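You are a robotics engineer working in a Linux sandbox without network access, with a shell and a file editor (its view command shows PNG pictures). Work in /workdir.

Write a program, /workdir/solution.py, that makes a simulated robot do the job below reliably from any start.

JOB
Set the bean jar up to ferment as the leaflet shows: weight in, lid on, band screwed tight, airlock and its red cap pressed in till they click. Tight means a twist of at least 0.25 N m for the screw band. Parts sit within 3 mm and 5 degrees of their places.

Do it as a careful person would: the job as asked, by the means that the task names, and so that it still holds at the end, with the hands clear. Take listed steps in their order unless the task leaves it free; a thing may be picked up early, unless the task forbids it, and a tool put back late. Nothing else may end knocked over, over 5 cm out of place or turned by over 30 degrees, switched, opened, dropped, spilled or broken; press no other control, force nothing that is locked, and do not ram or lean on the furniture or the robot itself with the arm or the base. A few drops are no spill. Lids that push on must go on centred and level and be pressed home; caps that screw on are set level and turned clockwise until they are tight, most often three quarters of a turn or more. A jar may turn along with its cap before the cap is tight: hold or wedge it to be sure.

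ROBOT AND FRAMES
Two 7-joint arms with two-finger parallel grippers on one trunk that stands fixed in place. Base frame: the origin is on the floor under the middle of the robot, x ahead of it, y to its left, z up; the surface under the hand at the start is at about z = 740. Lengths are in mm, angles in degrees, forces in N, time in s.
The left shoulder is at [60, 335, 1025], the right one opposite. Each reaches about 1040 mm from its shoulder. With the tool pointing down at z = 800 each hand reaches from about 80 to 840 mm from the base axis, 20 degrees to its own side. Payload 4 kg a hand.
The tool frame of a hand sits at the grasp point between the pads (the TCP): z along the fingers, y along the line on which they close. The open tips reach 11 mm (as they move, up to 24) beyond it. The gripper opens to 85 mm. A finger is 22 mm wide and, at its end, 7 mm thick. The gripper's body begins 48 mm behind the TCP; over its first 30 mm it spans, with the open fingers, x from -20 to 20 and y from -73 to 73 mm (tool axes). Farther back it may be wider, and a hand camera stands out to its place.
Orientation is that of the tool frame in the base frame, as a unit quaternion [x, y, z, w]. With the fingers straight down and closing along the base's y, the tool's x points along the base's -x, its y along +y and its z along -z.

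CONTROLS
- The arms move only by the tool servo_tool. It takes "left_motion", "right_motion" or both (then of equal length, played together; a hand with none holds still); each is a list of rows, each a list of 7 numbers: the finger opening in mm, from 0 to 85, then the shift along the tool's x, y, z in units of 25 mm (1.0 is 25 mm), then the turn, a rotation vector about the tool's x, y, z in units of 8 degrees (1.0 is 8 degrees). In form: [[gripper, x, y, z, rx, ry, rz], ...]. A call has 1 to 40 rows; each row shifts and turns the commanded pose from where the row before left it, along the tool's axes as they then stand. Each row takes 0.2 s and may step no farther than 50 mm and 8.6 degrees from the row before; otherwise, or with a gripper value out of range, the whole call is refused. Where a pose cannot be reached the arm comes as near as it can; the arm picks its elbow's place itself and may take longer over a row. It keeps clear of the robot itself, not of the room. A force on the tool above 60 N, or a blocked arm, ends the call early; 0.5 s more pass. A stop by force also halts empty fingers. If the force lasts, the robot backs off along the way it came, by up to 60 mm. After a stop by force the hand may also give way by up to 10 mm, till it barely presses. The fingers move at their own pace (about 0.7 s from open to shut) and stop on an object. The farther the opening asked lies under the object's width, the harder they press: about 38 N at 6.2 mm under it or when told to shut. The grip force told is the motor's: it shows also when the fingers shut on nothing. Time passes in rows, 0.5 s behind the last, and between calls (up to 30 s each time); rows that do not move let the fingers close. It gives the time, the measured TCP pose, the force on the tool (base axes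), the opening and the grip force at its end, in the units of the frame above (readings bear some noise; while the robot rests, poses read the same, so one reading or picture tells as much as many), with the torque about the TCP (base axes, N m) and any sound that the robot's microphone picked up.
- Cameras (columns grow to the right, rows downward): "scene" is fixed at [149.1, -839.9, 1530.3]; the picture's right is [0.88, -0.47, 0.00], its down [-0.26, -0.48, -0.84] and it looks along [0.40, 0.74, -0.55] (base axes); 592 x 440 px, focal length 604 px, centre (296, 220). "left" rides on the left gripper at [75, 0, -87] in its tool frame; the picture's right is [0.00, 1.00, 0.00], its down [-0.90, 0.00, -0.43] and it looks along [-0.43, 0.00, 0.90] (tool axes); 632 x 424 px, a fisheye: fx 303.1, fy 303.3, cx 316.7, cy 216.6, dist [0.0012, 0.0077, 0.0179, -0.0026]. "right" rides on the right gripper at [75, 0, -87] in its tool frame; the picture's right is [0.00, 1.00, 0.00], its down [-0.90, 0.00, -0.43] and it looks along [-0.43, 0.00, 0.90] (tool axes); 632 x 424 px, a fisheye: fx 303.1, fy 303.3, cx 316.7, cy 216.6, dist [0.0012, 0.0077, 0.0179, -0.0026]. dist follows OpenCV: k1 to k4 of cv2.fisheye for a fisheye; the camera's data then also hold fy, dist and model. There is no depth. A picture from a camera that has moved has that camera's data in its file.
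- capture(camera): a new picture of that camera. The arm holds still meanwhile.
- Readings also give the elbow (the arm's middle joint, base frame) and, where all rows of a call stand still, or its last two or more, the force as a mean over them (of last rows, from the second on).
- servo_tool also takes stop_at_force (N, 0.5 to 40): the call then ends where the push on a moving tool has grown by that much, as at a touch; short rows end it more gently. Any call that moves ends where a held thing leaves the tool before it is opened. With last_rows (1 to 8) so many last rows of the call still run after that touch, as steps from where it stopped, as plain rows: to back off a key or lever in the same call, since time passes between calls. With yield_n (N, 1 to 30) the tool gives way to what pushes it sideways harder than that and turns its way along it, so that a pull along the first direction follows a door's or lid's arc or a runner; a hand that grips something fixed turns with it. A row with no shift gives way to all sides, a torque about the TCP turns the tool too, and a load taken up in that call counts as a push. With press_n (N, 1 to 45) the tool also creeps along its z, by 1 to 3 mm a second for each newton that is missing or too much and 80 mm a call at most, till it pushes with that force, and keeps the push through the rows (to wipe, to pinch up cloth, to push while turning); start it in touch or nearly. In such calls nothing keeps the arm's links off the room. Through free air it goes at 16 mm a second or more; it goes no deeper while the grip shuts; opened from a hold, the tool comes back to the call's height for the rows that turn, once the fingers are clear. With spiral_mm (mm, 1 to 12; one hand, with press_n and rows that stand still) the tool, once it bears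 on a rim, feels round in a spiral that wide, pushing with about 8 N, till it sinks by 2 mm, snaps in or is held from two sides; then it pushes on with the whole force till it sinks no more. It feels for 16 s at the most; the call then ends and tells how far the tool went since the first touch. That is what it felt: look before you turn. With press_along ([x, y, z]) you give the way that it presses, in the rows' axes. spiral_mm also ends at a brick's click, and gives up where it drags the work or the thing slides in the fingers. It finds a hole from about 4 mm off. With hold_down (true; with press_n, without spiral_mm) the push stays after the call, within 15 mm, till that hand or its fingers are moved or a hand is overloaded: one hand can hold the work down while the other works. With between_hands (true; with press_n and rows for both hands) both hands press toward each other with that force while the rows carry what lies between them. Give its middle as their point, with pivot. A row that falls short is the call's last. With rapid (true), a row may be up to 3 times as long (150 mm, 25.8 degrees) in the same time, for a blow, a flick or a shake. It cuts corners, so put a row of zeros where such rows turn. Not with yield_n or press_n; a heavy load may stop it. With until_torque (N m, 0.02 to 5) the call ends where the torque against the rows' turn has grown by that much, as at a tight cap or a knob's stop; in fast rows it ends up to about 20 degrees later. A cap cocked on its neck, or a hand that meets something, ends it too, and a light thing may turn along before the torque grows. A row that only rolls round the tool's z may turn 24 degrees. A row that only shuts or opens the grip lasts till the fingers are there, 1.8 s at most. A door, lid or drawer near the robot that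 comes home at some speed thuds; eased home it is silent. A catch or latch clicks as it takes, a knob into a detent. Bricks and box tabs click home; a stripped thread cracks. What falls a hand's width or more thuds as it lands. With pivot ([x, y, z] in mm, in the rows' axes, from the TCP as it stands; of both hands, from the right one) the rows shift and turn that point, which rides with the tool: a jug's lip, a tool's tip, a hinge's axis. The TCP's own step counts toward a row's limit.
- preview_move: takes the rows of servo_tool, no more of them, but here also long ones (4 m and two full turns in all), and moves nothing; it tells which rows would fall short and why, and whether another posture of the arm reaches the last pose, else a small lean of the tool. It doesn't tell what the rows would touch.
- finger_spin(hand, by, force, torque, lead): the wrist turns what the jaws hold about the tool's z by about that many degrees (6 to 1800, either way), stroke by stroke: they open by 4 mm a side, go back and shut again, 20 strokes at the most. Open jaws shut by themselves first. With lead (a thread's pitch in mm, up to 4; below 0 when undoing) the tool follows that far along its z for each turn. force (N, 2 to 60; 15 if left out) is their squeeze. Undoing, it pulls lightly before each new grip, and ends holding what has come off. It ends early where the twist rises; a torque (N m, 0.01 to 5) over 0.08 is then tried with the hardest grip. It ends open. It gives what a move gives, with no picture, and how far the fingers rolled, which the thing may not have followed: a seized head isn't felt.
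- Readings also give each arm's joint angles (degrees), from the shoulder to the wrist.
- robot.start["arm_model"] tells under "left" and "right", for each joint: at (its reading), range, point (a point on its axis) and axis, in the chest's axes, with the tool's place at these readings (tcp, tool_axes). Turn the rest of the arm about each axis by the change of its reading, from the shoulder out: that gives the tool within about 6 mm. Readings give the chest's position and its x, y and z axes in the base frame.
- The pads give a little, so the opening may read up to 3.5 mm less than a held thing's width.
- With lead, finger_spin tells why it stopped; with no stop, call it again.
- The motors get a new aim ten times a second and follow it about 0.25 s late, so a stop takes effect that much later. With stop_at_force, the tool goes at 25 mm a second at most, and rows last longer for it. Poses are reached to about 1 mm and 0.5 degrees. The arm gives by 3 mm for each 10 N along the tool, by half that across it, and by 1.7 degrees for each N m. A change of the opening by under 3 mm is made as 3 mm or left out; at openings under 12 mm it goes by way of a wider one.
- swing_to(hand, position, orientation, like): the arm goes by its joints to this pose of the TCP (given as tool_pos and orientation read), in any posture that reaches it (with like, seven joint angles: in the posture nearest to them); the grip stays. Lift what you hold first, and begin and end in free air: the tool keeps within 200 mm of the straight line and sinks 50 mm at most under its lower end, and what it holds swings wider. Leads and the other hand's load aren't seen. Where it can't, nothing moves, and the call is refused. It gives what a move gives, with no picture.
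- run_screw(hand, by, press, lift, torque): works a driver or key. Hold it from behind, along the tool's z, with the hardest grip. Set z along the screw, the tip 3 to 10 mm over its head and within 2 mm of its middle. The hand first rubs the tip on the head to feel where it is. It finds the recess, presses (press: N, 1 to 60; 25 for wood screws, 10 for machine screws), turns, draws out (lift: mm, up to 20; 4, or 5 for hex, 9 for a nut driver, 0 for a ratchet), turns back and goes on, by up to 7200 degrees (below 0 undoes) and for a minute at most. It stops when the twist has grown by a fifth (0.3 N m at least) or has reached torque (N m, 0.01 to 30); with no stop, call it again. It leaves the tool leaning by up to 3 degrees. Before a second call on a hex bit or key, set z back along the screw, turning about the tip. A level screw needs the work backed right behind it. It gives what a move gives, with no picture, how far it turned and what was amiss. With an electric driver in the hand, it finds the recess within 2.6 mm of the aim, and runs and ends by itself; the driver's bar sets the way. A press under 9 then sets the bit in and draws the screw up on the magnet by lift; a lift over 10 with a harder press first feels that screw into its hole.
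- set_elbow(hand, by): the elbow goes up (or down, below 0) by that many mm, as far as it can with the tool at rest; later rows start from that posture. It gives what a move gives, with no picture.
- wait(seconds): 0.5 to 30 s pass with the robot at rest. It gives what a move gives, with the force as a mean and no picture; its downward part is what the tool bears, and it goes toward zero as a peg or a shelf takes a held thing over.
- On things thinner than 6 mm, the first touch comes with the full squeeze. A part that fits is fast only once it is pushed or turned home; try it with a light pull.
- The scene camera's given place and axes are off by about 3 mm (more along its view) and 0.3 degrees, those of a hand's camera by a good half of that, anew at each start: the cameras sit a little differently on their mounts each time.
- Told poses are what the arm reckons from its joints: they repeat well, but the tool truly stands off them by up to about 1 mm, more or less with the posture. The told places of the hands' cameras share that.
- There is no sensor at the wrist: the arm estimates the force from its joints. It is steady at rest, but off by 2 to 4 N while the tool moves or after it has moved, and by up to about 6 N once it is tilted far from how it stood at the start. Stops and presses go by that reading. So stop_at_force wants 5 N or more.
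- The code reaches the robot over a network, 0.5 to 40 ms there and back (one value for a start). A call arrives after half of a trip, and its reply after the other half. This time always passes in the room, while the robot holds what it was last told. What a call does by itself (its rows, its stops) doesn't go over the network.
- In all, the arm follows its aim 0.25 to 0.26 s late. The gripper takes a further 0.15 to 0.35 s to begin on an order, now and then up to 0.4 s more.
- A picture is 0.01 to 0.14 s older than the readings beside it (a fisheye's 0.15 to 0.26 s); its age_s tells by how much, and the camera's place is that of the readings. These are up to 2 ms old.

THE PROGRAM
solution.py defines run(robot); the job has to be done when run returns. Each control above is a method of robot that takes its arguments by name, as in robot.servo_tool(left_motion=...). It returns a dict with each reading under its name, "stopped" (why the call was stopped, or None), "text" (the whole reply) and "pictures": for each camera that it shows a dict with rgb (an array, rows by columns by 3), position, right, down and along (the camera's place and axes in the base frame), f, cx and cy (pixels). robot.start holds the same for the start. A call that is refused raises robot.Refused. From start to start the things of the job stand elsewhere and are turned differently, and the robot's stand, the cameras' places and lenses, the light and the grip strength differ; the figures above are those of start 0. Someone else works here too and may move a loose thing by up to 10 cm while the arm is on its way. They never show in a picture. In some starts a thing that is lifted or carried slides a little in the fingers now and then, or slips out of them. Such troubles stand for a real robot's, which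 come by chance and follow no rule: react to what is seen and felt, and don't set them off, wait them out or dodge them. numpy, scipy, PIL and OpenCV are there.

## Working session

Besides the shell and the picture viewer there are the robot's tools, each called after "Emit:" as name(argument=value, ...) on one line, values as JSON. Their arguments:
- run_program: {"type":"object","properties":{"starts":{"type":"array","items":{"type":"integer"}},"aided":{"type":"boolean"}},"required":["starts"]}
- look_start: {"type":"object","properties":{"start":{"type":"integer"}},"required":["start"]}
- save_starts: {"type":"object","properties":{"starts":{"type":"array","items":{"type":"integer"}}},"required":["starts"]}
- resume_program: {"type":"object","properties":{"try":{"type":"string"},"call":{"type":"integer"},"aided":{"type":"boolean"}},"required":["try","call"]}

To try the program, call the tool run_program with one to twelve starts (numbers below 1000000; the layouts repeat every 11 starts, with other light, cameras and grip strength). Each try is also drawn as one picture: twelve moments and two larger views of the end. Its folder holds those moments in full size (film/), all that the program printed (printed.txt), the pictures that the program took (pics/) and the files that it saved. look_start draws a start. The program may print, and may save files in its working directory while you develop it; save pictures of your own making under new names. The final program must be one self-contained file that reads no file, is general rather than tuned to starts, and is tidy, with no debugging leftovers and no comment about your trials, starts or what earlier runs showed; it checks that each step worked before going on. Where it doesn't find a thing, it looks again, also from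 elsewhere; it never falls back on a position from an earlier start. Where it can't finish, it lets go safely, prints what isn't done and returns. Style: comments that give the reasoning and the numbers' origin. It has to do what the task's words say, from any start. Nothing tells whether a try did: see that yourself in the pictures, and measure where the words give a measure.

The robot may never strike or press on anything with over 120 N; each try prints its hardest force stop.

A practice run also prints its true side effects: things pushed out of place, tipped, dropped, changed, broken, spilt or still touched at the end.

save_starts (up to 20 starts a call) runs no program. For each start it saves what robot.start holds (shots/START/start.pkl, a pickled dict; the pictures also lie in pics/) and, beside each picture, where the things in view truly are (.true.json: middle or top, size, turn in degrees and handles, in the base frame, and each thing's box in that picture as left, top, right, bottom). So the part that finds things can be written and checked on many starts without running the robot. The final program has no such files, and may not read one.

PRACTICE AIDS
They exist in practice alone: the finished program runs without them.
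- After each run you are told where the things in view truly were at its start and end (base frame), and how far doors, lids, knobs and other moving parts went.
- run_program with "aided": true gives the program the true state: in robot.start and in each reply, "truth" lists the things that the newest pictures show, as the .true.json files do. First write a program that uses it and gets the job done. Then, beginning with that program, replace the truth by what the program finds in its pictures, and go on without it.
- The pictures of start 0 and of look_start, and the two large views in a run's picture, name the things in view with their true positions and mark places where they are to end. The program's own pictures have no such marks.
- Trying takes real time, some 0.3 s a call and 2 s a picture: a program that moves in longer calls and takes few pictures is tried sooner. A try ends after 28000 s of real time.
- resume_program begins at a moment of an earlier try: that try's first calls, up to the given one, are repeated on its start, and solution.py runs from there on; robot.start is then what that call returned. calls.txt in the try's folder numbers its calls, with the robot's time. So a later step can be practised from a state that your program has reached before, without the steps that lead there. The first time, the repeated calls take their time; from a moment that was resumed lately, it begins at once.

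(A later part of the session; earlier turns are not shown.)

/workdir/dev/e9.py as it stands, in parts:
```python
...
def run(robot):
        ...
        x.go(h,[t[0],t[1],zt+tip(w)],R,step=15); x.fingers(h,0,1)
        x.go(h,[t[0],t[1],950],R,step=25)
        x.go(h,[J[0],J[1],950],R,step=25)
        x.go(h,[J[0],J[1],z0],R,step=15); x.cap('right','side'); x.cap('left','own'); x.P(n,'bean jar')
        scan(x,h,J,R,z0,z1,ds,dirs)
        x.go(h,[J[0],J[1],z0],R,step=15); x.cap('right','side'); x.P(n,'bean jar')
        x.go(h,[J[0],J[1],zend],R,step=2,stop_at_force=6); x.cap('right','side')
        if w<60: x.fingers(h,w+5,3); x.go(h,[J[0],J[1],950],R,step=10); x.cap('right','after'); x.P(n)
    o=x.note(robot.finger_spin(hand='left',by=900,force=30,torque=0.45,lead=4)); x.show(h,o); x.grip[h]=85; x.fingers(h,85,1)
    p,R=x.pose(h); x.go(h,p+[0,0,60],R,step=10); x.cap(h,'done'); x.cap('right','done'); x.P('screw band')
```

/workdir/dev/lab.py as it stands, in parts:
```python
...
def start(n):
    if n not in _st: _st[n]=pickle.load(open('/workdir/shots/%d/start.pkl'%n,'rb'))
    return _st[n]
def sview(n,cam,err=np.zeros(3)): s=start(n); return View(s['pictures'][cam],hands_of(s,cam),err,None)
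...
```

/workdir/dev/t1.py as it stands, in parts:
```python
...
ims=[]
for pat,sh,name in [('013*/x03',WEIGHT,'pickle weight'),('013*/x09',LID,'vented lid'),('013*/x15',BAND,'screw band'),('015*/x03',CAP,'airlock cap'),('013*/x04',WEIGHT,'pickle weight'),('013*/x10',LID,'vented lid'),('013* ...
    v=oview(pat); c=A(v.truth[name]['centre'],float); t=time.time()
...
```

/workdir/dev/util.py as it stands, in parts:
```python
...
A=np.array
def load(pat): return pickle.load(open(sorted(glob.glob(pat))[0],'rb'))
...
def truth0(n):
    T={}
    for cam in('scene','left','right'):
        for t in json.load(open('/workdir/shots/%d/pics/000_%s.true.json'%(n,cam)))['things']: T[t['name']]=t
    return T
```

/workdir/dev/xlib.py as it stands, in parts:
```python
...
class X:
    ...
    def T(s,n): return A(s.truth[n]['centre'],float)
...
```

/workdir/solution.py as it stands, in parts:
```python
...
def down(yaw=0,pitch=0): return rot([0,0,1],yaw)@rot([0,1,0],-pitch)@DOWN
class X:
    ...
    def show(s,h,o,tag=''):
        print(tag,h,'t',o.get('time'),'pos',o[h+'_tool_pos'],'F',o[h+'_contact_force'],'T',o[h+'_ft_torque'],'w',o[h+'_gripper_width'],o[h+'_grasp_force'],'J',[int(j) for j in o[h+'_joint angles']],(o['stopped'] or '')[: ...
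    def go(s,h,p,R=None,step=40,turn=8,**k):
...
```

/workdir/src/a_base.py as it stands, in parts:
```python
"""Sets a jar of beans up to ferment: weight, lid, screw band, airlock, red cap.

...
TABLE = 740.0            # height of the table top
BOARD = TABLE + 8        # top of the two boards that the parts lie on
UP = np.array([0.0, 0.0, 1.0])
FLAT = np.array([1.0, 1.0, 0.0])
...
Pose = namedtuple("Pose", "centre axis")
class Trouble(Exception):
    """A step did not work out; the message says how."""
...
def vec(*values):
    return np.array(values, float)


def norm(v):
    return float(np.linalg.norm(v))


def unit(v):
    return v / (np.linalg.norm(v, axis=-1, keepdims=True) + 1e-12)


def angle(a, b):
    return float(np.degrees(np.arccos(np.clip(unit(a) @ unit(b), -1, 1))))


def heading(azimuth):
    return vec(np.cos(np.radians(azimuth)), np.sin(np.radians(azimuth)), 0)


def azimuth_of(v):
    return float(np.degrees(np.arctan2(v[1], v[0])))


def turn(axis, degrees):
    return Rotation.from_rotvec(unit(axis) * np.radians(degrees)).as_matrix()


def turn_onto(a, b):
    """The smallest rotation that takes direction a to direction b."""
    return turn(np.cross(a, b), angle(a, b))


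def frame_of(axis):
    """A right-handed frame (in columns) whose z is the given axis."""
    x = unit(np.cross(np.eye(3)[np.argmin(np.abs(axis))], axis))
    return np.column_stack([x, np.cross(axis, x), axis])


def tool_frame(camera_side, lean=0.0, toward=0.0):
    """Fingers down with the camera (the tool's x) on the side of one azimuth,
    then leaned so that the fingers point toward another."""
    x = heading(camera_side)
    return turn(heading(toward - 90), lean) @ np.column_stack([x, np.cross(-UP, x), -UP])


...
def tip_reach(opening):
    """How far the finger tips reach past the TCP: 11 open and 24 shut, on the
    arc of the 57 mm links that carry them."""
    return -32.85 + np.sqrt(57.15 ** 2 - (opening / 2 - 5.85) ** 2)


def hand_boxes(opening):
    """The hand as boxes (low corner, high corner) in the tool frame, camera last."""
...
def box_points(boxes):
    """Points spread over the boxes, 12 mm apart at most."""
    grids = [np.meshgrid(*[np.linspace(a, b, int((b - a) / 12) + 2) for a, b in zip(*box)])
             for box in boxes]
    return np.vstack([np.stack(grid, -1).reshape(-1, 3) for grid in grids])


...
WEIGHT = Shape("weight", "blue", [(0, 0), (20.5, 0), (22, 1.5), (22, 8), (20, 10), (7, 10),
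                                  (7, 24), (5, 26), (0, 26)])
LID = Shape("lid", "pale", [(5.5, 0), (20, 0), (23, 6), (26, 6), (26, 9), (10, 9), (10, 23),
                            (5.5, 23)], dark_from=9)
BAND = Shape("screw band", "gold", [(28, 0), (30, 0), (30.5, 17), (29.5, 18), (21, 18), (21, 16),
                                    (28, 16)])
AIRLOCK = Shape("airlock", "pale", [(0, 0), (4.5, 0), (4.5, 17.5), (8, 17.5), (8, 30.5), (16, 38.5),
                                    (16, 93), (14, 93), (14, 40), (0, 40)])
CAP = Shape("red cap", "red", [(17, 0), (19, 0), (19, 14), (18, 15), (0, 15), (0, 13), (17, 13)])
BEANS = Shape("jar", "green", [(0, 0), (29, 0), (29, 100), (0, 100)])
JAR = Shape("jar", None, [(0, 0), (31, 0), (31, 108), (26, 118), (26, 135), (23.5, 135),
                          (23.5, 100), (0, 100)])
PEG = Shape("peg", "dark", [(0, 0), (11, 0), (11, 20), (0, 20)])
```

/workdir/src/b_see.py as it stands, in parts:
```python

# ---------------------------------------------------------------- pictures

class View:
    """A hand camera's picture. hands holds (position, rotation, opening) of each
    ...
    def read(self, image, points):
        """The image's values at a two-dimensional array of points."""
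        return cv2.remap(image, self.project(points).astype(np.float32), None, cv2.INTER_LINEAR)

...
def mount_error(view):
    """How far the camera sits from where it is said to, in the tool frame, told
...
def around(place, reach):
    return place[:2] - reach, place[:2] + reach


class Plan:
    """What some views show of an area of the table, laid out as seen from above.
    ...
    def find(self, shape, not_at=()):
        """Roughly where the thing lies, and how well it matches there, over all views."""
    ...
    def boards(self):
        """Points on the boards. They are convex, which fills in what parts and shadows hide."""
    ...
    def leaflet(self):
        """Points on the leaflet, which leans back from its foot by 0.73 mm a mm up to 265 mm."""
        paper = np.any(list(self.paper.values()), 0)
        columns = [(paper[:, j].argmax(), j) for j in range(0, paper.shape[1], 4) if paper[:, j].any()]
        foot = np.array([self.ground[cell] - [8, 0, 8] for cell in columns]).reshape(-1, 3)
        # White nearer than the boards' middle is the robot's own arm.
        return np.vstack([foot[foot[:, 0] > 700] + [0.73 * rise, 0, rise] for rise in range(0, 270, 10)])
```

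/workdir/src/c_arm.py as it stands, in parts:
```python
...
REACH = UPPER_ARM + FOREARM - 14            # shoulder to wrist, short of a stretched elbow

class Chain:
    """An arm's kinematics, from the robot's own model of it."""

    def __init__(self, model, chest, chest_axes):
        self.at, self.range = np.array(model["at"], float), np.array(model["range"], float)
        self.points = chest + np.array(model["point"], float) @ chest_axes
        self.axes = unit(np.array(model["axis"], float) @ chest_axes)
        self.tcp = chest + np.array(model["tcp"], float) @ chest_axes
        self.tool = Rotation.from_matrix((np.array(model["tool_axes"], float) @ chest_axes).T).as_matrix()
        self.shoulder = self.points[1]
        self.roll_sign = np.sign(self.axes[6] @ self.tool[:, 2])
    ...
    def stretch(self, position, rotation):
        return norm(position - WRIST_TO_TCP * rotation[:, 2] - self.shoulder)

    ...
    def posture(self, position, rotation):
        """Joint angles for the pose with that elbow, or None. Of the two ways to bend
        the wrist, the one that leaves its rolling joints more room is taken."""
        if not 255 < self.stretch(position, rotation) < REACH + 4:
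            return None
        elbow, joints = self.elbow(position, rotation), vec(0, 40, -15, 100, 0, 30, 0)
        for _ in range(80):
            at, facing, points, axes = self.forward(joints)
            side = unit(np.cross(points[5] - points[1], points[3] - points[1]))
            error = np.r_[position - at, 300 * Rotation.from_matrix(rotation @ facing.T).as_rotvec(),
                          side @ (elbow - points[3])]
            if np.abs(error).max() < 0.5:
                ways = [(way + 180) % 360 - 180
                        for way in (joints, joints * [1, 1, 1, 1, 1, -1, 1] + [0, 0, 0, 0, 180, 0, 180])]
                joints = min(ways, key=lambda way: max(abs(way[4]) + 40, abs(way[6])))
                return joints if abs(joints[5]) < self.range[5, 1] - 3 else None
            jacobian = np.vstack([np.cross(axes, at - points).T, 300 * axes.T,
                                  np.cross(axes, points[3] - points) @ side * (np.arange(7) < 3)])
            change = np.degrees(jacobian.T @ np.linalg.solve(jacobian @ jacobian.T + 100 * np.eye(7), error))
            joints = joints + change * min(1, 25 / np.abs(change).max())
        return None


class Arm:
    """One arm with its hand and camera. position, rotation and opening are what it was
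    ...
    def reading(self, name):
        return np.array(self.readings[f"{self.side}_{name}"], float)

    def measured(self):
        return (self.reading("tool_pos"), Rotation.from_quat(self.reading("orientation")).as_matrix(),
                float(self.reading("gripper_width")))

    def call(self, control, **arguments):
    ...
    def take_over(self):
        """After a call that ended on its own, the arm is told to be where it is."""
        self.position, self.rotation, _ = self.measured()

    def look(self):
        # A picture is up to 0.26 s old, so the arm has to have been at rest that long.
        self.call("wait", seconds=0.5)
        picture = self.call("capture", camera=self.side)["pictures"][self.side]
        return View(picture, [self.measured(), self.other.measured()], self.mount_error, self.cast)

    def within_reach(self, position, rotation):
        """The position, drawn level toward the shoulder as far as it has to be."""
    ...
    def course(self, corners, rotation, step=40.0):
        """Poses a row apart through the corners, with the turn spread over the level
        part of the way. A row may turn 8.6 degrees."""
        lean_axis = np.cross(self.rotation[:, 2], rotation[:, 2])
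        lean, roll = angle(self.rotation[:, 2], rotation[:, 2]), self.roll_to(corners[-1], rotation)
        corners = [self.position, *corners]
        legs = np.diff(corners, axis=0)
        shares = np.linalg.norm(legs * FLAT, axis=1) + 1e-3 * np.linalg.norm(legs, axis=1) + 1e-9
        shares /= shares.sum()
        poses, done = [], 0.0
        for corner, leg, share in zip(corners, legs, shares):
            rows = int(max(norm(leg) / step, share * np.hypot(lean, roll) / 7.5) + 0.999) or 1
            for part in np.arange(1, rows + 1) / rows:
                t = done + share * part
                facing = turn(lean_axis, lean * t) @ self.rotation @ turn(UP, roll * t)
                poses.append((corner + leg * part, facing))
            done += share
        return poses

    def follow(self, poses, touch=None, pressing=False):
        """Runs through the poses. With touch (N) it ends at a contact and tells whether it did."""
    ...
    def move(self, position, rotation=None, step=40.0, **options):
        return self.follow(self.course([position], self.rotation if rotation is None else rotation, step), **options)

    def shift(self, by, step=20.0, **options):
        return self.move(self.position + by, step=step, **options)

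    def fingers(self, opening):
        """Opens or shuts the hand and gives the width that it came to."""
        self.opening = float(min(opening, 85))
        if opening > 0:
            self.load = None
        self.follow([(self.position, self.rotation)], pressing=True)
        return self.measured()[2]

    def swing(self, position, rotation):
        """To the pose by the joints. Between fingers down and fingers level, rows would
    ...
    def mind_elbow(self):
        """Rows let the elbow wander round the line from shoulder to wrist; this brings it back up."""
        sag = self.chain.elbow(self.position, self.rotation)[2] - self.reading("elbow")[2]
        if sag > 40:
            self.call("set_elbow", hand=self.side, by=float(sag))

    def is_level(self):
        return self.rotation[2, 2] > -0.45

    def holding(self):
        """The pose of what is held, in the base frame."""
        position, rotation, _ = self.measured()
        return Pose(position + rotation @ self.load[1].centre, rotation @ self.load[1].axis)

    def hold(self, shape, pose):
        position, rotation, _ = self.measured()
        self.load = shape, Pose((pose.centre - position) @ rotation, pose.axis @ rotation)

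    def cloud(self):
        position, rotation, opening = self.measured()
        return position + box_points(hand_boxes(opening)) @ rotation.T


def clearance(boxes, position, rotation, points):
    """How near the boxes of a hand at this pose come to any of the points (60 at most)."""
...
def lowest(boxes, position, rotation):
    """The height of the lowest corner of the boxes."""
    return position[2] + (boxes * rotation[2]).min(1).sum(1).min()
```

View /workdir/start0/pics/000_scene.png

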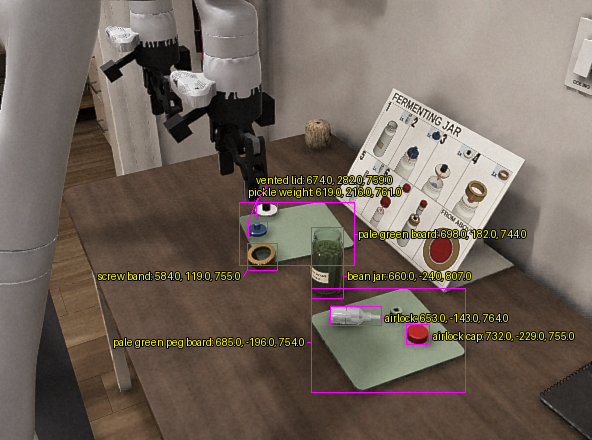

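```bash
cd /workdir && df -h . | tail -1; nproc; ls runs/015*/ runs/015*/pics | head -30; cat > dev/t4.py <<'E'
from lab import *
import time
NM={WEIGHT:'pickle weight',LID:'vented lid',BAND:'screw band',CAP:'airlock cap',AIRLOCK:'airlock',BEANS:'bean jar'}
for n in range(int(sys.argv[1]),int(sys.argv[2])):
    V=[sview(n,c) for c in('left','right')]; V=[sview(n,c,mount_error(v)) for c,v in zip(('left','right'),V)]; T=truth0(n); out=[]; t=time.time()
    P=Plan(V)
    for sh,nm in NM.items():
        f=P.find(sh); c=A(T[nm]['centre'],float); e=norm((f.centre-c)[:2]); g=P.find(sh,[c,c+[25,0,0],c-[25,0,0],c+[0,25,0],c-[0,25,0]])
        out.append('%s %3d %.2f/%.2f'%(sh.name[:3],e,f.support,g.support)+('!' if e>15 else ' '))
    print('%2d'%n,*out,round(time.time()-t,1),len(P.boards()),P.leaflet().min(0)[:2],P.leaflet().max(0)[1])
E
cd dev; python3 t4.py 0 14
cat > t5.py <<'E'
from lab import *
import time
s=start(9)
C={h:Chain(s['arm_model'][h],A(s['chest position']),A(s['chest axes'])) for h in('left','right')}
print(C['right'].range.T, C['right'].roll_sign,C['left'].roll_sign)
t=time.time()
for nm,h,p,R in [('survey','right',[650,-170,1000],tool_frame(10,25,10)),('survey','left',[650,170,1000],tool_frame(-10,25,-10)),
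 ('swing down','right',[470,-350,950],tool_frame(0)),('swing level','right',[470,-350,950],tool_frame(70,90,70)),('swing level','right',[500,-330,950],tool_frame(50,90,50)),
 ('hold','right',[480,-50,834],tool_frame(70,90,70)),('hold','right',[430,-100,834],tool_frame(70,90,70)),('hold','right',[430,20,834],tool_frame(70,90,70)),('jar','right',[657,-169,830],tool_frame(70,72,70)),('jar','right',[620,-280,860],tool_frame(70,72,70)),
 ('jar','right',[729,39,830],tool_frame(70,72,70)),('place','left',[480,-40,950],tool_frame(-20)),('air','right',[480,-50,960],tool_frame(70,90,70)),('air','right',[440,-200,960],tool_frame(70,90,70))]+[('roll%d'%a,'right',[650,-250,775],tool_frame(a)) for a in range(150,230,10)]:
    print(nm,h,p,C[h].posture(A(p,float),R))
print(time.time()-t)
E
python3 t5.py
```

```text
/dev/vda        252G  1.8G   80G   3% /
2
runs/015_start9/:
calls.txt
film
film.png
pics
printed.txt
solution.py
x00_right_top.pkl
x01_right_top.pkl
x02_right_top.pkl
x03_right_cap.pkl
x04_right_cap.pkl
x05_right_held.pkl
x06_right_pre.pkl
x07_right_pre.pkl
x08_right_pre.pkl
x09_right_pre.pkl

runs/015_start9/pics:
387_left.json
387_left.png
395_right.json
395_right.png
397_right.json
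397_right.png
427_right.json
427_right.png
431_right.json
431_right.png
433_right.json
 0 wei   3 1.05/0.00  lid   2 1.07/0.56  scr   4 1.07/0.37  red   7 0.98/0.55  air   5 1.06/0.84  jar   7 1.09/0.65  10.2 3478 [ 834.5 -710. ] 290.0
 1 wei   2 0.97/0.00  lid   3 0.94/0.60  scr   2 0.83/0.15  red   3 0.98/0.00  air   4 0.94/0.76  jar  13 0.70/0.51  9.8 3502 [ 832. -300.] 530.0
 2 wei   2 0.98/0.00  lid   2 1.02/0.61  scr   2 1.06/0.30  red   3 1.04/0.15  air   2 0.97/0.76  jar  13 1.03/0.77  10.1 3578 [ 862. -190.] 230.0
 3 wei   1 1.04/0.00  lid   2 1.08/0.60  scr   2 1.12/0.40  red   0 1.05/0.51  air   1 1.00/0.89  jar 118 0.11/0.11! 10.2 3512 [ 702. -330.] 120.0
 4 wei   2 0.98/0.00  lid   1 1.12/0.69  scr   0 1.07/0.19  red   5 0.97/0.68  air   2 0.92/0.85  jar 144 0.20/0.20! 10.0 3545 [ 712. -680.] 590.0
 5 wei   9 0.90/0.00  lid   1 1.02/0.58  scr   4 1.01/0.27  red   6 0.98/0.49  air   9 1.01/0.80  jar 117 0.11/0.11! 9.7 3510 [ 709.5 -380. ] 550.0
 6 wei   1 1.05/0.00  lid   7 1.05/0.57  scr   1 1.06/0.39  red   0 1.05/0.45  air   2 1.06/0.86  jar   6 0.99/0.57  10.3 3504 [ 834.5 -690. ] 220.0
 7 wei   5 0.93/0.00  lid   5 1.05/0.62  scr   3 1.10/0.24  red   4 0.96/0.70  air   8 0.95/0.83  jar 161 0.17/0.17! 9.9 3576 [ 884.5 -710. ] 640.0
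 8 wei   1 0.98/0.00  lid   2 1.02/0.61  scr   3 0.90/0.28  red   6 1.04/0.74  air   4 0.99/0.88  jar  13 0.80/0.56  10.4 3455 [ 842. -250.] 590.0
 9 wei   2 1.04/0.00  lid   1 1.01/0.45  scr   1 1.06/0.24  red   3 1.05/0.50  air   6 1.07/0.69  jar 234 0.36/0.36! 10.2 3366 [ 834.5 -710. ] 30.0
10 wei   2 1.04/0.01  lid   0 1.02/0.64  scr   2 1.05/0.31  red   3 1.05/0.00  air  13 0.79/0.56  jar   5 0.92/0.53  10.1 3546 [ 707. -410.] 490.0
11 wei   1 1.05/0.00  lid   2 1.05/0.57  scr   2 1.01/0.22  red   7 1.00/0.54  air   5 1.02/0.82  jar  17 0.90/0.71! 10.2 3460 [ 844.5 -710. ] 640.0
12 wei   3 0.98/0.00  lid   5 1.05/0.61  scr   2 0.85/0.42  red   3 0.98/0.49  air   0 1.01/0.82  jar  10 0.86/0.38  9.9 3448 [ 824.5 -280. ] 700.0
13 wei   2 0.98/0.00  lid   2 1.08/0.61  scr   2 1.09/0.42  red   3 0.98/0.49  air   5 1.02/0.82  jar 238 0.13/0.13! 9.7 3529 [ 867. -170.] 700.0
[[-175. -126. -175.    2. -175. -117. -175.]
 [ 175.  126.  175.  145.  175.  117.  175.]] -1.0 1.0
survey right [650, -170, 1000] [ -0.25  29.56 -26.45  84.75  24.25  45.48 -24.01]
survey left [650, 170, 1000] [ -0.29  29.55 -26.48  84.77  24.28  45.49 -24.05]
swing down right [470, -350, 950] [-27.41  23.32 -33.85 100.56  14.74  60.55 -11.55]
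swing level right [470, -350, 950] [-56.63  58.85 -15.96 107.48 -59.24  85.38 160.61]
swing level right [500, -330, 950] [-56.56  57.23 -15.94 125.61  97.6  -76.54  -0.  ]
hold right [480, -50, 834] [-12.03  76.24 -11.66 121.74  76.21 -82.72  19.65]
hold right [430, -100, 834] [-22.95  78.83 -10.82 128.5   85.89 -80.18  27.4 ]
hold right [430, 20, 834] [  2.58  78.87 -10.86 128.55  63.36 -92.38  29.  ]
jar right [657, -169, 830] [-22.35  65.29 -14.98  91.04 100.36 -59.75 -27.41]
jar right [620, -280, 860] [-35.84  61.89 -15.64  91.51 -66.57  66.37 147.84]
jar right [729, 39, 830] [  1.6   69.69 -14.48  75.33  85.68 -49.08 -35.07]
place left [480, -40, 950] [ 30.94  39.95 -20.07  69.03  13.31  73.21 -30.52]
air right [480, -50, 960] [-14.34  55.76 -16.18 130.3   73.67 -78.5    8.38]
air right [440, -200, 960] [-42.76  55.71 -16.24 129.66 102.83 -76.03   1.11]
roll150 right [650, -250, 775] [ -0.67  55.87 -16.97  71.34  17.13  55.25 131.05]
roll160 right [650, -250, 775] [ -0.68  55.85 -16.86  71.4   17.    55.14 141.13]
roll170 right [650, -250, 775] [ -0.68  55.84 -16.87  71.42  17.02  55.15 151.09]
roll180 right [650, -250, 775] [ -0.68  55.85 -16.86  71.4   17.    55.14 161.13]
roll190 right [650, -250, 775] [ -0.68  55.85 -16.87  71.41  17.02  55.14 171.1 ]
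roll200 right [650, -250, 775] [  -0.69   55.84  -16.96   71.36   17.11   55.14 -178.88]
roll210 right [650, -250, 775] [  -0.69   55.84  -16.88   71.41   17.04   55.13 -168.9 ]
roll220 right [650, -250, 775] [  -0.68   55.85  -16.87   71.41   17.01   55.13 -158.88]
0.03578519821166992
```

```bash
cd /workdir && python3 - <<'E'
import re
p='src/c_arm.py'; s=open(p).read()
s=s.replace('''        """Joint angles for the pose with that elbow, or None. Of the two ways to bend
        the wrist, the one that leaves its rolling joints more room is taken."""''','''        """Joint angles for the pose with that elbow, or None. Of the two ways to bend
        the wrist, a level hand takes the one that leaves the last joint more room."""''')
s=s.replace("joints = min(ways, key=lambda way: max(abs(way[4]) + 40, abs(way[6])))","joints = min(ways, key=lambda way: abs(way[6 if is_level(rotation) else 4]))")
s=s.replace('''    def is_level(self):
        return self.rotation[2, 2] > -0.45

''','')
s=s.replace('''

class Chain:''','''

def is_level(rotation):
    return rotation[2, 2] > -0.35


class Chain:''')
s=s.replace('''    def cloud(self):
        position, rotation, opening = self.measured()
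        return position + box_points(hand_boxes(opening)) @ rotation.T
''','''    def boxes(self):
        """The hand and what it holds."""
        boxes = hand_boxes(self.measured()[2])
        if self.load:
            points = self.load[0].cloud(self.load[1])
            boxes = np.vstack([boxes, [[points.min(0), points.max(0)]]])
        return boxes

    def cloud(self):
        position, rotation, opening = self.measured()
        return position + box_points(hand_boxes(opening)) @ rotation.T

    def bearing(self, place):
        return azimuth_of(place - self.chain.shoulder)
''')
s=s.replace('''            rows = int(max(norm(leg) / step, share * np.hypot(lean, roll) / 7.5) + 0.999) or 1
''','''            rows = int(max(norm(leg) / step, share * np.hypot(lean, roll) / 7.5) + 0.999) or 1
''')
open(p,'w').write(s)
E
cat > src/d_job.py <<'E'


# ---------------------------------------------------------------- the job

# How a part is held: its width between the pads, the height on it that the finger
# tips come down to, where its axis should point in the tool frame, and by how many
# degrees it may miss that. The weight allows least: the fingers follow it into the jar.
Grip = namedtuple("Grip", "width tips axis leeway")
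GRIPS = {WEIGHT: Grip(14.5, 13, -UP, 4), LID: Grip(20, 11, -UP, 13), BAND: Grip(61, 4.5, -UP, 13),
         AIRLOCK: Grip(32, 42, vec(1, 0, 0), 13), CAP: Grip(38, 3.5, -UP, 13)}

# The height of a part's foot: on what it would land if it missed, once it has entered,
# and when it is home. The jar's rim is at 875 and its beans reach to 842.
Seat = namedtuple("Seat", "missed entered home")
SEATS = {WEIGHT: Seat(875, 842, 842), LID: Seat(875, 869, 869), BAND: Seat(875, 868, 862.5),
         AIRLOCK: Seat(892, 883, 874), CAP: Seat(967, 958, 956)}

# The right hand takes the jar from this azimuth, which lies mid-range for its wrist.
# The left hand then closes along the right camera's line of sight, so that its
# fingers do not hide from that camera where the part stands across it.
SIDE = 70
LEVEL = tool_frame(SIDE, 90, SIDE)
OVER_JAR = tool_frame(SIDE - 90)
FOUND = 0.75             # a match in a plan above this is the thing itself
MATCH = 0.45             # so is a fit with this share of its outline
TOUCH = 7                # N; the force reading wanders by 4 N in a move


def standing(shape, place, foot):
    return Pose(vec(*place[:2], foot + shape.height / 2), UP)


def foot_of(shape, pose):
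    return pose.centre - pose.axis * shape.height / 2


class Job:
    def __init__(self, robot):
        readings = dict(robot.start)
        self.left, self.right = self.arms = [Arm(robot, readings, side) for side in ("left", "right")]
        self.left.other, self.right.other = self.right, self.left
        self.first_pictures = robot.start["pictures"]
        self.places = {}                    # where each loose thing was last seen
        self.mounted = []                   # the parts that are on the jar
        self.boards = self.leaflet = np.zeros((0, 3))
        self.jar = self.jar_home = None     # the middle of the jar, now and at first
        self.side_shift = np.zeros(3)       # from the right arm's reckoning to the left one's

    # ------------------------------------------------------------ getting about

    def obstacles(self, arm, but=None):
        things = [(shape, pose) for shape, pose in self.places.items() if shape is not but]
        if self.jar is not None and not (arm.load and arm.load[0] is JAR):
            things += [(JAR, Pose(self.jar, UP))]
            things += [(shape, standing(shape, self.jar, SEATS[shape].home)) for shape in self.mounted]
        return np.vstack([self.leaflet, arm.other.cloud(), *(shape.cloud(pose) for shape, pose in things)])

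    def travel(self, arm, position, rotation):
        """Takes the hand to a pose by the lowest way that keeps 20 mm from everything."""
        if is_level(arm.rotation) != is_level(rotation):
            # A swing may stray by 200 mm, so it is made well off to the arm's own side.
            spot = vec(470, 350 * arm.outward, 950)
            before, after = (tool_frame(0), LEVEL)[::1 if is_level(rotation) else -1]
            self.travel(arm, spot, before)
            arm.swing(spot, after)
        boxes, points = arm.boxes(), self.obstacles(arm)

        def room(poses):
            return min(min(clearance(boxes, *pose, points), lowest(boxes, *pose) - BOARD) for pose in poses)

        wanted = min(20, room([(arm.position, arm.rotation), (position, rotation)]) - 2)
        routes = []
        for height in (0, 860, 920, 980, 1040, 1100):
            corners = [vec(*end[:2], height) for end in (arm.position, position) if end[2] < height - 5]
            poses = [(arm.within_reach(*pose), pose[1]) for pose in arm.course(corners + [position], rotation)]
            routes.append((min(room(poses), wanted), poses))
            if routes[-1][0] == wanted:
                break
        gap, poses = max(routes, key=lambda route: route[0])
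        if gap < min(wanted, 5):
            raise Trouble(f"the {arm.side} hand finds no free way")
        arm.follow(poses)
        arm.mind_elbow()

    def park(self, arm):
        self.travel(arm, vec(440, 280 * arm.outward, 1020), tool_frame(0))

    def free_spot(self, near, room):
        """A place on the bare table, as near as may be to the given one, with room around it."""
        things = [pose.centre for pose in self.places.values()] + [self.jar]
        things += [self.boards[np.linalg.norm(self.boards - near, axis=1).argmin()] + [room - 50, 0, 0]
                   ] if len(self.boards) else []
        spots = near + np.mgrid[-60:41:10, -70:71:10, 0:1].reshape(3, -1).T
        gaps = np.linalg.norm((spots[:, None] - things)[..., :2], axis=2).min(1)
        return spots[np.argmax(np.minimum(gaps, room) - 0.3 * np.linalg.norm(spots - near, axis=1))]

    # ------------------------------------------------------------ finding things

    def overlook(self, arm, x, y):
        """A view straight down from over (x, y); the camera looks 25 degrees off the fingers."""
        position = vec(x, y, 1020)
        bearing = arm.bearing(position)
        rotation = tool_frame(bearing, 25, bearing)
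        self.travel(arm, arm.within_reach(position, rotation), rotation)
        return arm.look()

    def survey(self):
        """Calibrates the hand cameras and notes where everything lies."""
        views = []
        for arm in self.arms:
            first = View(self.first_pictures[arm.side], [arm.measured(), arm.other.measured()], np.zeros(3), None)
            arm.cast = first.cast
            error = mount_error(first)
            view = self.overlook(arm, 640, 170 * arm.outward)
            error = mount_error(view) if error is None else error
            if error is not None:
                arm.mount_error = error
            views += [View(seen.picture, seen.hands, arm.mount_error, arm.cast) for seen in (first, view)]
        plan = Plan(views)
        self.boards, self.leaflet = plan.boards(), plan.leaflet()
        for shape in (BEANS, *GRIPS):
            found = plan.find(shape)
            if found.support > FOUND:
                self.places[shape] = found
        if BEANS in self.places:
            self.jar = standing(JAR, self.places.pop(BEANS).centre, TABLE).centre

    def search(self, arm, shape):
        """Looks for a thing from one place after another."""
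        self.places.pop(shape, None)
        jar = None if shape is BEANS else self.jar
        best = None
        for x, y in ((600, 170), (460, 170), (460, 400), (660, 400), (720, 150), (600, 0), (460, 0)):
            try:
                view = self.overlook(arm, x, y * arm.outward)
            except Trouble:
                continue
            found = Plan([view], jar=jar).find(shape)
            best = max(best or found, found, key=lambda match: match.support)
            if best.support > 0.9:
                break
        if best is None or best.support < 0.5:
            raise Trouble(f"the {shape.name} is nowhere to be seen")
        return best

    def close_views(self, arm, place, variant):
        """Two views of a place from 190 mm off and 110 mm apart, which gives depth as
        well as a ruler would. Each variant looks from another side."""
        boxes, points, bearing = arm.boxes(), self.obstacles(arm), arm.bearing(place)
        for distance in (80, 130, 190):
            for roll in np.roll([0, 40, -40, 80, -80], -variant):
                for lean in (0, 12, 24, 36):
                    rotation = tool_frame(bearing + roll, lean, bearing)
                    ends = [place + rotation @ [0, aside, -distance] for aside in (-55, 55)]
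                    if all(arm.chain.stretch(end, rotation) < REACH and lowest(boxes, end, rotation) > BOARD + 30
                           and clearance(boxes, end, rotation, points) > 20 for end in ends):
                        views = []
                        for end in sorted(ends, key=lambda end: norm(end - arm.position)):
                            self.travel(arm, end, rotation)
                            views.append(arm.look())
                        return views
        raise Trouble(f"the {arm.side} hand cannot get a close look")

    def locate(self, arm, shape):
        """The exact pose of a loose part."""
        for variant in range(4):
            if shape not in self.places:
                self.places[shape] = self.search(arm, shape)
            guess = self.places[shape]
            views = self.close_views(arm, guess.centre, variant)
            if guess.centre[2] < BOARD + 60:
                # Anything may have been moved by 100 mm since it was last seen.
                plan = Plan(views, around(guess.centre, 130), self.jar)
                for other, last in list(self.places.items()):
                    found = plan.find(other)
                    if found.support > FOUND and norm((found.centre - last.centre) * FLAT) < 130:
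                        self.places[other] = found
                    elif other is shape:
                        del self.places[shape]
                peg = plan.find(PEG)
                if peg.support > 0.6:
                    self.places[PEG] = peg
                if shape not in self.places or norm((self.places[shape].centre - guess.centre) * FLAT) > 35:
                    continue
                guess = self.places[shape]
            found = fit(shape, guess, views, shift=(5, 5, 3), tilt=(10, 10, 10))
            if found.support > MATCH:
                self.places[shape] = self.settled(shape, found)
                return self.places[shape]
        self.places.pop(shape, None)
        raise Trouble(f"the {shape.name} is not made out")

    @staticmethod
    def settled(shape, pose):
        """A part that is nearly flat on the table or a board is exactly so."""
        axis = unit(pose.axis * FLAT) if shape is AIRLOCK else UP
        rise = shape.radius if shape is AIRLOCK else shape.height / 2
        for ground in (TABLE, BOARD):
            if angle(pose.axis, axis) < 4 and abs(pose.centre[2] - rise - ground) < 3:
                return Pose(vec(*pose.centre[:2], ground + rise), axis)
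        return Pose(pose.centre, pose.axis)

    # ------------------------------------------------------------ picking up

    def plan_grasp(self, arm, shape, pose):
        """The best way to take the part: position, rotation and opening of the hand."""
        grip, points = GRIPS[shape], self.obstacles(arm, but=shape)
        bearing, frame = arm.bearing(pose.centre), frame_of(pose.axis)
        wanted = 90 if shape is AIRLOCK else 0
        options = []
        # The pads close across the axis; roll turns them round it, pitch tips the hand over it.
        for roll in range(0, 360, 10):
            y = frame @ heading(roll)
            for pitch in range(-180, 180, 6):
                z = turn(y, pitch) @ -pose.axis
                rotation = np.column_stack([np.cross(y, z), y, z])
                lean, askew = angle(z, -UP), angle(pose.axis @ rotation, grip.axis)
                if lean < 50 and abs(abs(pitch) - wanted) < 61:
                    # A part that is held askew has to be set down and taken again.
                    cost = (askew + 40 * (askew > grip.leeway) + 0.3 * lean + 20 * abs(y[2])
                            + 0.04 * angle(rotation[:, 0] * FLAT, heading(bearing)))
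                    options.append((cost, pitch, rotation))
        best = (np.inf,)
        for cost, pitch, rotation in sorted(options, key=lambda option: option[0]):
            if cost >= best[0]:
                break
            cos, sin = np.abs(heading(pitch)[:2])
            # The point on the axis that the pads' last 12 mm (airlock: 20 mm) are centred on.
            depth = 10 if shape is AIRLOCK else 6
            for higher in (0, 2):
                anchor = foot_of(shape, pose) + pose.axis * (grip.tips + depth * cos + 11 * sin)
                position = anchor - rotation[:, 2] * (tip_reach(grip.width) - depth + higher)
                joints = arm.chain.posture(position, rotation)
                if joints is None or abs(joints[6]) > 160 or arm.chain.stretch(position, rotation) > REACH:
                    break
                shut = hand_boxes(grip.width)
                if min(lowest(shut, position, rotation) - TABLE, clearance(shut, position, rotation, self.boards)) < 2:
                    continue
                for play in (18, 9):
                    boxes = hand_boxes(grip.width + play)
                    gap = min(clearance(boxes, position - back * rotation[:, 2], rotation, points) for back in (0, 25, 55))
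                    total = cost + 5 * higher + (18 - play) + 3 * max(12 - gap, 0)
                    if gap > 1 and total < best[0]:
                        best = total, position, rotation, grip.width + play
                break
        if len(best) == 1:
            raise Trouble(f"the {arm.side} hand cannot get at the {shape.name}")
        return best[1:]

    def grasp(self, arm, shape):
        pose = self.locate(arm, shape)
        position, rotation, opening = self.plan_grasp(arm, shape, pose)
        arm.fingers(opening)
        self.travel(arm, position - 55 * rotation[:, 2], rotation)
        # Two last looks, since the part may be moved while the hand is on its way.
        for goal in (arm.position, position):
            if arm.move(goal, step=5, touch=TOUCH + 3):
                raise Trouble(f"the fingers met something on their way to the {shape.name}")
            seen = fit(shape, pose, [arm.look()], shift=(1, 1, 0.7), tilt=(1, 1, 1))
            if seen.support < MATCH or norm(seen.centre - pose.centre) > 4:
                raise Trouble(f"the {shape.name} is no longer where it was")
        arm.fingers(0)
        arm.hold(shape, seen)
        # The pads centre the part between them and square it to their faces.
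        centre, axis = arm.load[1]
        arm.load = shape, Pose(centre * [1, 0, 1], unit(axis * [1, 0, 1]))
        self.feel(arm)
        del self.places[shape]
        arm.move(arm.within_reach(arm.position + 55 * UP, rotation), step=15)
        self.inspect(arm, arm.look())

    def feel(self, arm):
        """Checks by the width that the part is still between the pads."""
        shape = arm.load[0]
        if not -4 < arm.measured()[2] - (62 if shape is JAR else GRIPS[shape].width) < 3:
            arm.load = None
            raise Trouble(f"the hand has no hold on the {shape.name}")

    def inspect(self, arm, view, slack=2.0):
        """Measures how the part sits in the fingers. It can slide and swivel only between the pads."""
        self.feel(arm)
        shape = arm.load[0]
        for slack in (slack, 6):
            found = fit(shape, arm.holding(), [view], shift=(slack, 0.3, slack), tilt=(2 * slack, 0.5, 2 * slack),
                        axes=arm.rotation)
            if found.support > MATCH:
                arm.hold(shape, found)
                centre, axis = arm.load[1]
                arm.load = shape, Pose(centre * [1, 0, 1], unit(axis * [1, 0, 1]))
                return
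        raise Trouble(f"the {shape.name} is not made out in the fingers")

    def pick_up(self, arm, shape):
        """Ends with the part held the way that it is put on the jar."""
        for _ in range(3):
            if arm.load is None:
                self.grasp(arm, shape)
            if angle(arm.load[1].axis, GRIPS[shape].axis) < GRIPS[shape].leeway + 3:
                return
            self.put_down(arm)
        raise Trouble(f"the {shape.name} does not come to lie straight in the fingers")

    def put_down(self, arm):
        """Lays the held part on the bare table close by, where the hand can take it squarely."""
        shape, held = arm.load
        spot = self.free_spot(vec(450, 230 * arm.outward, TABLE), 170)
        rotation = tool_frame(arm.bearing(spot) + (90 * arm.outward if shape is AIRLOCK else 0))
        axis = rotation @ held.axis
        rotation = turn_onto(axis, axis * FLAT if shape is AIRLOCK else UP) @ rotation
        rest = shape.cloud(Pose(np.zeros(3), rotation @ held.axis))[:, 2].min()
        position = spot - rest * UP - rotation @ held.centre
        self.travel(arm, position + 45 * UP, rotation)
        arm.move(position + 10 * UP, step=15)
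        arm.move(position - 4 * UP, step=2, touch=TOUCH)
        self.places[shape] = arm.holding()
        arm.fingers(GRIPS[shape].width + 18)
        arm.shift(-50 * rotation[:, 2])

    # ------------------------------------------------------------ the jar

    def sight_jar(self, views, spread):
        """The middle of the jar, looked for within spread of where it was."""
        guess = standing(BEANS, self.jar, TABLE)
        if spread > 10:
            guess = Plan(views, around(self.jar, spread)).find(BEANS)
            guess = fit(BEANS, guess, views, shift=(10, 10, 0.1), tilt=(0.1, 0.1, 0.1))
        found = fit(JAR, standing(JAR, guess.centre, TABLE), views, shift=(2.5, 2.5, 1), tilt=(0.2, 0.2, 0.2))
        if found.support < MATCH:
            raise Trouble("the jar is not where it was")
        return found.centre

    def find_jar(self, arm):
        """Finds the jar from above."""
        for variant in range(3):
            if self.jar is None:
                self.jar = standing(JAR, self.search(arm, BEANS).centre, TABLE).centre
            top = SEATS[self.mounted[-1]].home + self.mounted[-1].height if self.mounted else 875
            views = self.close_views(arm, vec(*self.jar[:2], max(top, 875)), variant)
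            try:
                before, self.jar = self.jar, self.sight_jar(views, 130)
                if norm(self.jar - before) < 30:
                    return
            except Trouble:
                self.jar = None
        raise Trouble("the jar is not made out")

    def jar_grip(self, place, pitch):
        """The right hand's pose on the jar. At 72 degrees it passes over the parts on
        the boards; at 90 its camera looks across the jar's mouth and leaves it free."""
        rotation = tool_frame(SIDE, pitch, SIDE)
        return vec(*place[:2], 832) - (5 if pitch < 90 else 9) * heading(SIDE), rotation

    def close_on_jar(self, pitch):
        arm = self.right
        for back, spread in ((45, 30), (0, 0)):
            position, rotation = self.jar_grip(self.jar, pitch)
            if arm.move(position - back * heading(SIDE), rotation, step=5, touch=TOUCH + 3):
                raise Trouble("the fingers met something on their way to the jar")
            before, self.jar = self.jar, self.sight_jar([arm.look()], spread)
        if norm((self.jar - before) * FLAT) > 6:
            raise Trouble("the jar was moved")
        arm.fingers(0)
        arm.hold(JAR, Pose(self.jar, UP))
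        arm.load = JAR, Pose(arm.load[1].centre * [1, 0, 1], arm.load[1].axis)
        self.jar = arm.holding().centre
        self.feel(arm)

    def take_jar(self, pitch):
        arm = self.right
        arm.fingers(85)
        position, rotation = self.jar_grip(self.jar, pitch)
        self.travel(arm, position - 75 * heading(SIDE), rotation)
        self.close_on_jar(pitch)

    def release_jar(self):
        self.right.fingers(85)
        self.right.shift(-75 * heading(SIDE))

    def carry_jar(self, place):
        """Lifts the jar just over the boards and sets it down at the place."""
        arm = self.right
        goal = arm.position + (place - self.jar) * FLAT
        arm.shift(14 * UP, step=5)
        arm.move(goal + 14 * UP, step=15)
        arm.move(goal - 2 * UP, step=2, touch=TOUCH)
        self.feel(arm)
        self.jar = standing(JAR, arm.holding().centre, TABLE).centre

    def fetch_jar(self):
        """Brings the jar to where both hands reach over it with their fingers down."""
        self.park(self.left)
        self.find_jar(self.right)
        if self.jar_home is None:
            self.jar_home = self.jar
        jar, self.jar = self.jar, vec(2000, 0, 0)
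        spot = self.free_spot(vec(480, -40, TABLE), 170)
        self.jar = jar
        self.take_jar(72)
        self.carry_jar(spot)
        self.release_jar()

    def hold_jar(self):
        """The right hand steadies the jar; both cameras then agree on where it is."""
        self.take_jar(90)
        self.measure_mouth()

    def measure_mouth(self):
        from_side = self.sight_jar([self.right.look()], 0)
        views = []
        for aside in (0, 45):
            self.travel(self.left, vec(*self.jar[:2], 965) + aside * OVER_JAR[:, 0] * -1, OVER_JAR)
            views.append(self.left.look())
        self.jar = self.sight_jar(views, 0)
        self.side_shift = self.jar - from_side

    def side_view(self):
        view = self.right.look()
        view.eye = view.eye + self.side_shift
        return view

    # ------------------------------------------------------------ putting on

    def hover(self, arm, nominal, nudge=np.zeros(3)):
        """The pose that holds the part upright 10 mm over the jar and what is on it."""
        shape, held = arm.load
        rotation = turn_onto(nominal @ held.axis, UP) @ nominal
        return standing(shape, self.jar + nudge, SEATS[shape].missed + 10).centre - rotation @ held.centre, rotation

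    def put_on(self, arm, nominal, aim):
        """Lowers the held part into its place. aim measures part and place anew. The height
        at which it stops tells whether it went in; if not, it is tried a little aside."""
        shape = arm.load[0]
        seat = SEATS[shape]
        self.travel(arm, *self.hover(arm, nominal))
        toward, across = heading(SIDE), heading(SIDE + 90)
        for nudge in (0 * UP, 0 * UP, 1.8 * toward, -1.8 * toward, 1.8 * across, -1.8 * across):
            for _ in range(3):
                aim()
                position, rotation = self.hover(arm, nominal, nudge)
                # The arm stops up to 1 mm from where it is told; what is left is added.
                error = position - arm.measured()[0]
                arm.move(arm.position + error, rotation, step=5)
                if norm(error) < 2:
                    break
            start = arm.position
            arm.shift((seat.entered - seat.missed - 14) * UP, step=2, touch=TOUCH)
            self.feel(arm)
            if foot_of(shape, arm.holding())[2] < seat.entered + min(0.45 * (seat.missed - seat.entered), 5):
                return
            arm.move(start, step=5)
        raise Trouble(f"the {shape.name} does not go into its place")

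    def stack(self, shape):
        """The left hand sets weight, lid or band on the jar, guided by the right hand's camera."""
        arm = self.left
        self.pick_up(arm, shape)
        self.put_on(arm, OVER_JAR, lambda: self.inspect(arm, self.side_view()))
        arm.fingers(GRIPS[shape].width + (14 if shape is BAND else 5))
        arm.shift((SEATS[shape].missed - SEATS[shape].entered + 40) * UP, step=10)
        arm.fingers(85)
        self.confirm(shape, SEATS[shape].entered, [arm.look()] + ([] if shape is WEIGHT else [self.side_view()]))
        self.mounted.append(shape)

    def confirm(self, shape, foot, views):
        """Checks in the views that the part stands on the jar's axis with its foot at that height."""
        wanted = standing(shape, self.jar, foot)
        found = fit(shape, wanted, views, shift=(2, 2, 3), tilt=(3, 3, 3))
        off = found.centre - wanted.centre
        if found.support < MATCH or norm(off * FLAT) > 3 or abs(off[2]) > 3 or angle(found.axis, UP) > 5:
            raise Trouble(f"the {shape.name} does not sit right")

    def tighten(self):
        """Screws the band down. 0.45 N m at the wrist leaves a margin over the 0.25 asked for."""
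        arm = self.left
        position = vec(*self.jar[:2], SEATS[BAND].entered + 6 + tip_reach(GRIPS[BAND].width))
        self.travel(arm, position + 40 * UP, OVER_JAR)
        arm.fingers(76)
        if arm.move(position, step=5, touch=TOUCH + 3):
            raise Trouble("the fingers met something on their way to the band")
        reply = arm.call("finger_spin", hand=arm.side, by=900, force=30, torque=0.45, lead=4)
        arm.take_over()
        arm.fingers(85)
        arm.shift(45 * UP)
        if "torque asked" not in str(reply["stopped"]):
            raise Trouble("the band has not come tight")
        self.confirm(BAND, SEATS[BAND].home, [arm.look(), self.side_view()])

    def press(self, arm, force, depth):
        """Pushes down until it clicks, the force is reached or the tool has sunk by depth.
        The arm is a spring of 2 to 3 N a mm, so 2 mm steps raise the push gently."""
        start, height = arm.position, arm.measured()[0][2]
        rest = arm.reading("contact_force")[2]
        arm.clicked = False
        while (not arm.clicked and arm.reading("contact_force")[2] - rest < force
               and height - arm.measured()[0][2] < depth and start[2] - arm.position[2] < depth + 35):
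            arm.shift(-2 * UP, pressing=True)
        sunk = height - arm.measured()[0][2]
        arm.move(start - (sunk - 1.5) * UP, step=4, pressing=True)
        return arm.clicked

    def press_on_top(self, shape, opening):
        """Clicks a part home with the finger tips on its top."""
        arm = self.right
        arm.fingers(opening)
        top = SEATS[shape].entered + shape.height
        position = vec(*self.jar[:2], top + tip_reach(opening))
        self.travel(arm, position + 15 * UP, tool_frame(0))
        arm.move(position - 14 * UP, step=2, touch=TOUCH)
        clicked = self.press(arm, 48, 14)
        arm.shift(40 * UP)
        arm.fingers(85)
        return clicked

    def fit_airlock(self):
        arm = self.right
        self.pick_up(arm, AIRLOCK)

        def aim():
            view = arm.look()
            self.inspect(arm, view)
            lid = fit(LID, standing(LID, self.jar, SEATS[LID].home), [view], shift=(2.5, 2.5, 0.3), tilt=(0.3, 0.3, 0.3))
            if lid.support < MATCH:
                raise Trouble("the lid is not where it was")
            self.jar = standing(JAR, lid.centre, TABLE).centre

        self.put_on(arm, LEVEL, aim)
        clicked = self.press(arm, 22, 12)
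        arm.fingers(60)
        arm.shift(-70 * heading(SIDE))
        self.mounted.append(AIRLOCK)
        if not clicked:
            self.find_jar(arm)
            if not self.press_on_top(AIRLOCK, 22):
                raise Trouble("the airlock did not click")

    def fit_cap(self):
        arm = self.right
        self.pick_up(arm, CAP)
        views = self.close_views(arm, vec(*self.jar[:2], 967), 0)
        found = fit(AIRLOCK, standing(AIRLOCK, self.jar, SEATS[AIRLOCK].home), views, shift=(2.5, 2.5, 1), tilt=(1, 1, 1))
        if found.support < MATCH:
            raise Trouble("the airlock is not where it was")
        self.jar = standing(JAR, found.centre + found.axis * AIRLOCK.height / 2, TABLE).centre
        self.put_on(arm, tool_frame(0), lambda: self.inspect(arm, arm.look()))
        clicked = self.press(arm, 15, 4)
        arm.fingers(55)
        arm.shift(40 * UP)
        self.mounted.append(CAP)
        if not clicked and not self.press_on_top(CAP, 14):
            raise Trouble("the cap did not click")

    def return_jar(self):
        self.take_jar(72)
        self.carry_jar(self.jar_home)
        self.release_jar()
        self.park(self.right)

    def change_hands(self):
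        self.park(self.left)
        self.jar = self.jar - self.side_shift
        self.release_jar()


def run(robot):
    job = Job(robot)
    job.survey()
    job.fetch_jar()
    job.hold_jar()
    for shape in (WEIGHT, LID, BAND):
        job.stack(shape)
    job.tighten()
    job.change_hands()
    job.fit_airlock()
    job.fit_cap()
    job.return_jar()
E
cat > dev/hook.py <<'E'


# ======== development hook (not part of the final program)
import pickle as _pk, traceback as _tb, sys as _sys, time as _time
np.set_printoptions(precision=1, suppress=True, linewidth=250)
_NM = {WEIGHT: 'pickle weight', LID: 'vented lid', BAND: 'screw band', CAP: 'airlock cap', AIRLOCK: 'airlock', BEANS: 'bean jar', JAR: 'bean jar'}
_S = dict(n=0, truth={}, t=0, calls=0, fits=[])
def _who(k=2, n=3):
    f = _sys._getframe(k); out = []
    while f and len(out) < n:
        nm = f.f_code.co_name
        if not nm.startswith(('_', '<')) and nm not in ('call', 'follow', 'move', 'shift'): out.append(nm)
        f = f.f_back
    return '<'.join(out)
_call0 = Arm.call
def _call(self, control, **a):
    r = _call0(self, control, **a); _S['t'] = r.get('time', _S['t']); _S['calls'] += 1
    tr = r.get('truth')
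    if tr and control == 'capture':
        for t in (tr.get('things', tr) if isinstance(tr, dict) else tr): _S['truth'][t['name']] = dict(t, when=_S['n'])
    if r.get('stopped') or r.get('heard') or control in ('finger_spin', 'set_elbow', 'swing_to'):
        print('%6.1f #%d %s %s %s pos %s F %s w %s J %s | %s | %s %s' % (_S['t'], _S['calls'], self.side[0], control, _who(), self.reading('tool_pos'), self.reading('contact_force'), self.measured()[2], self.reading('joint angles').round().astype(int).tolist(), (r.get('stopped') or '')[:90], r.get('heard') or '', r.get('fingers rolled') or ''))
    return r
Arm.call = _call
_look0 = Arm.look
def _look(self):
    v = _look0(self); v.n = _S['n']
    v.truth = {k: t for k, t in _S['truth'].items() if t['when'] == v.n}
    pic = dict(v.picture); pic['rgb'] = cv2.imencode('.png', pic['rgb'])[1]
    _pk.dump(dict(pic=pic, hands=v.hands, mount=self.mount_error, cast=self.cast, truth=v.truth, who=_who(), side=self.side, load=self.load and (self.load[0].name, tuple(self.load[1]))), open('v%03d.pkl' % v.n, 'wb'))
    _S['n'] += 1
    return v
Arm.look = _look
def _err(shape, f, views):
    t = None
    for v in views: t = getattr(v, 'truth', {}).get(_NM.get(shape), t)
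    if not t: return ''
    return 'err %s tt %s' % (f.centre - np.array(t['centre'], float), t.get('tilt'))
_fit0 = fit
def fit(shape, guess, views, shift, tilt, axes=np.eye(3)):
    f = _fit0(shape, guess, views, shift, tilt, axes)
    print('%6.1f   fit%d %-7s %s v%s s %.2f c %s d %s tilt %.1f %s' % (_S['t'], len(_S['fits']), shape.name[-7:], _who(), [getattr(v, 'n', -1) for v in views], f.support, f.centre, f.centre - guess.centre, angle(f.axis, UP), _err(shape, f, views)))
    _S['fits'].append(dict(shape=[k for k, s in globals().items() if s is shape][0], guess=(guess.centre, guess.axis), views=[getattr(v, 'n', -1) for v in views], eyes=[v.eye for v in views], shift=shift, tilt=tilt, axes=axes, fit=tuple(f), who=_who()))
    return f
_find0 = Plan.find
def _find(self, shape, *a, **k):
    f = _find0(self, shape, *a, **k)
    if f.support > 0.5 or _who(n=1) != 'locate': print('%6.1f   find %-7s %s s %.2f c %s %s' % (_S['t'], shape.name[-7:], _who(n=2), f.support, f.centre, _err(shape, f, self.views)))
    return f
Plan.find = _find
_plan0 = Job.plan_grasp
def _plan(self, arm, shape, pose, *a):
    t = _time.process_time(); r = _plan0(self, arm, shape, pose, *a)
    print('%6.1f   grasp %s pos %s cam az %.0f lean %.0f askew %.0f open %.0f (%.1f s)' % (_S['t'], shape.name, r[0], azimuth_of(r[1][:, 0]), angle(r[1][:, 2], -UP), angle(pose.axis @ r[1], GRIPS[shape].axis), r[2], _time.process_time() - t))
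    return r
Job.plan_grasp = _plan
def _init(self, *a):
    Exception.__init__(self, *a); print('%6.1f #%d TROUBLE %s: %s' % (_S['t'], _S['calls'], _who(), a[0]))
Trouble.__init__ = _init
_run0 = run
def run(robot):
    try: _run0(robot)
    except Exception: print(_tb.format_exc()[-1500:])
    finally:
        _pk.dump(_S['fits'], open('fits.pkl', 'wb')); print('END t %.0f calls %d pics %d' % (_S['t'], _S['calls'], _S['n']))
E
cat > mk.sh <<'E'
#!/bin/bash
cd /workdir; cat src/a_base.py src/b_see.py src/c_arm.py src/d_job.py "$@" > solution.py; python3 -c "import solution"; rm -rf __pycache__
E
chmod +x mk.sh; ./mk.sh dev/hook.py
```

```text
(no output)
```

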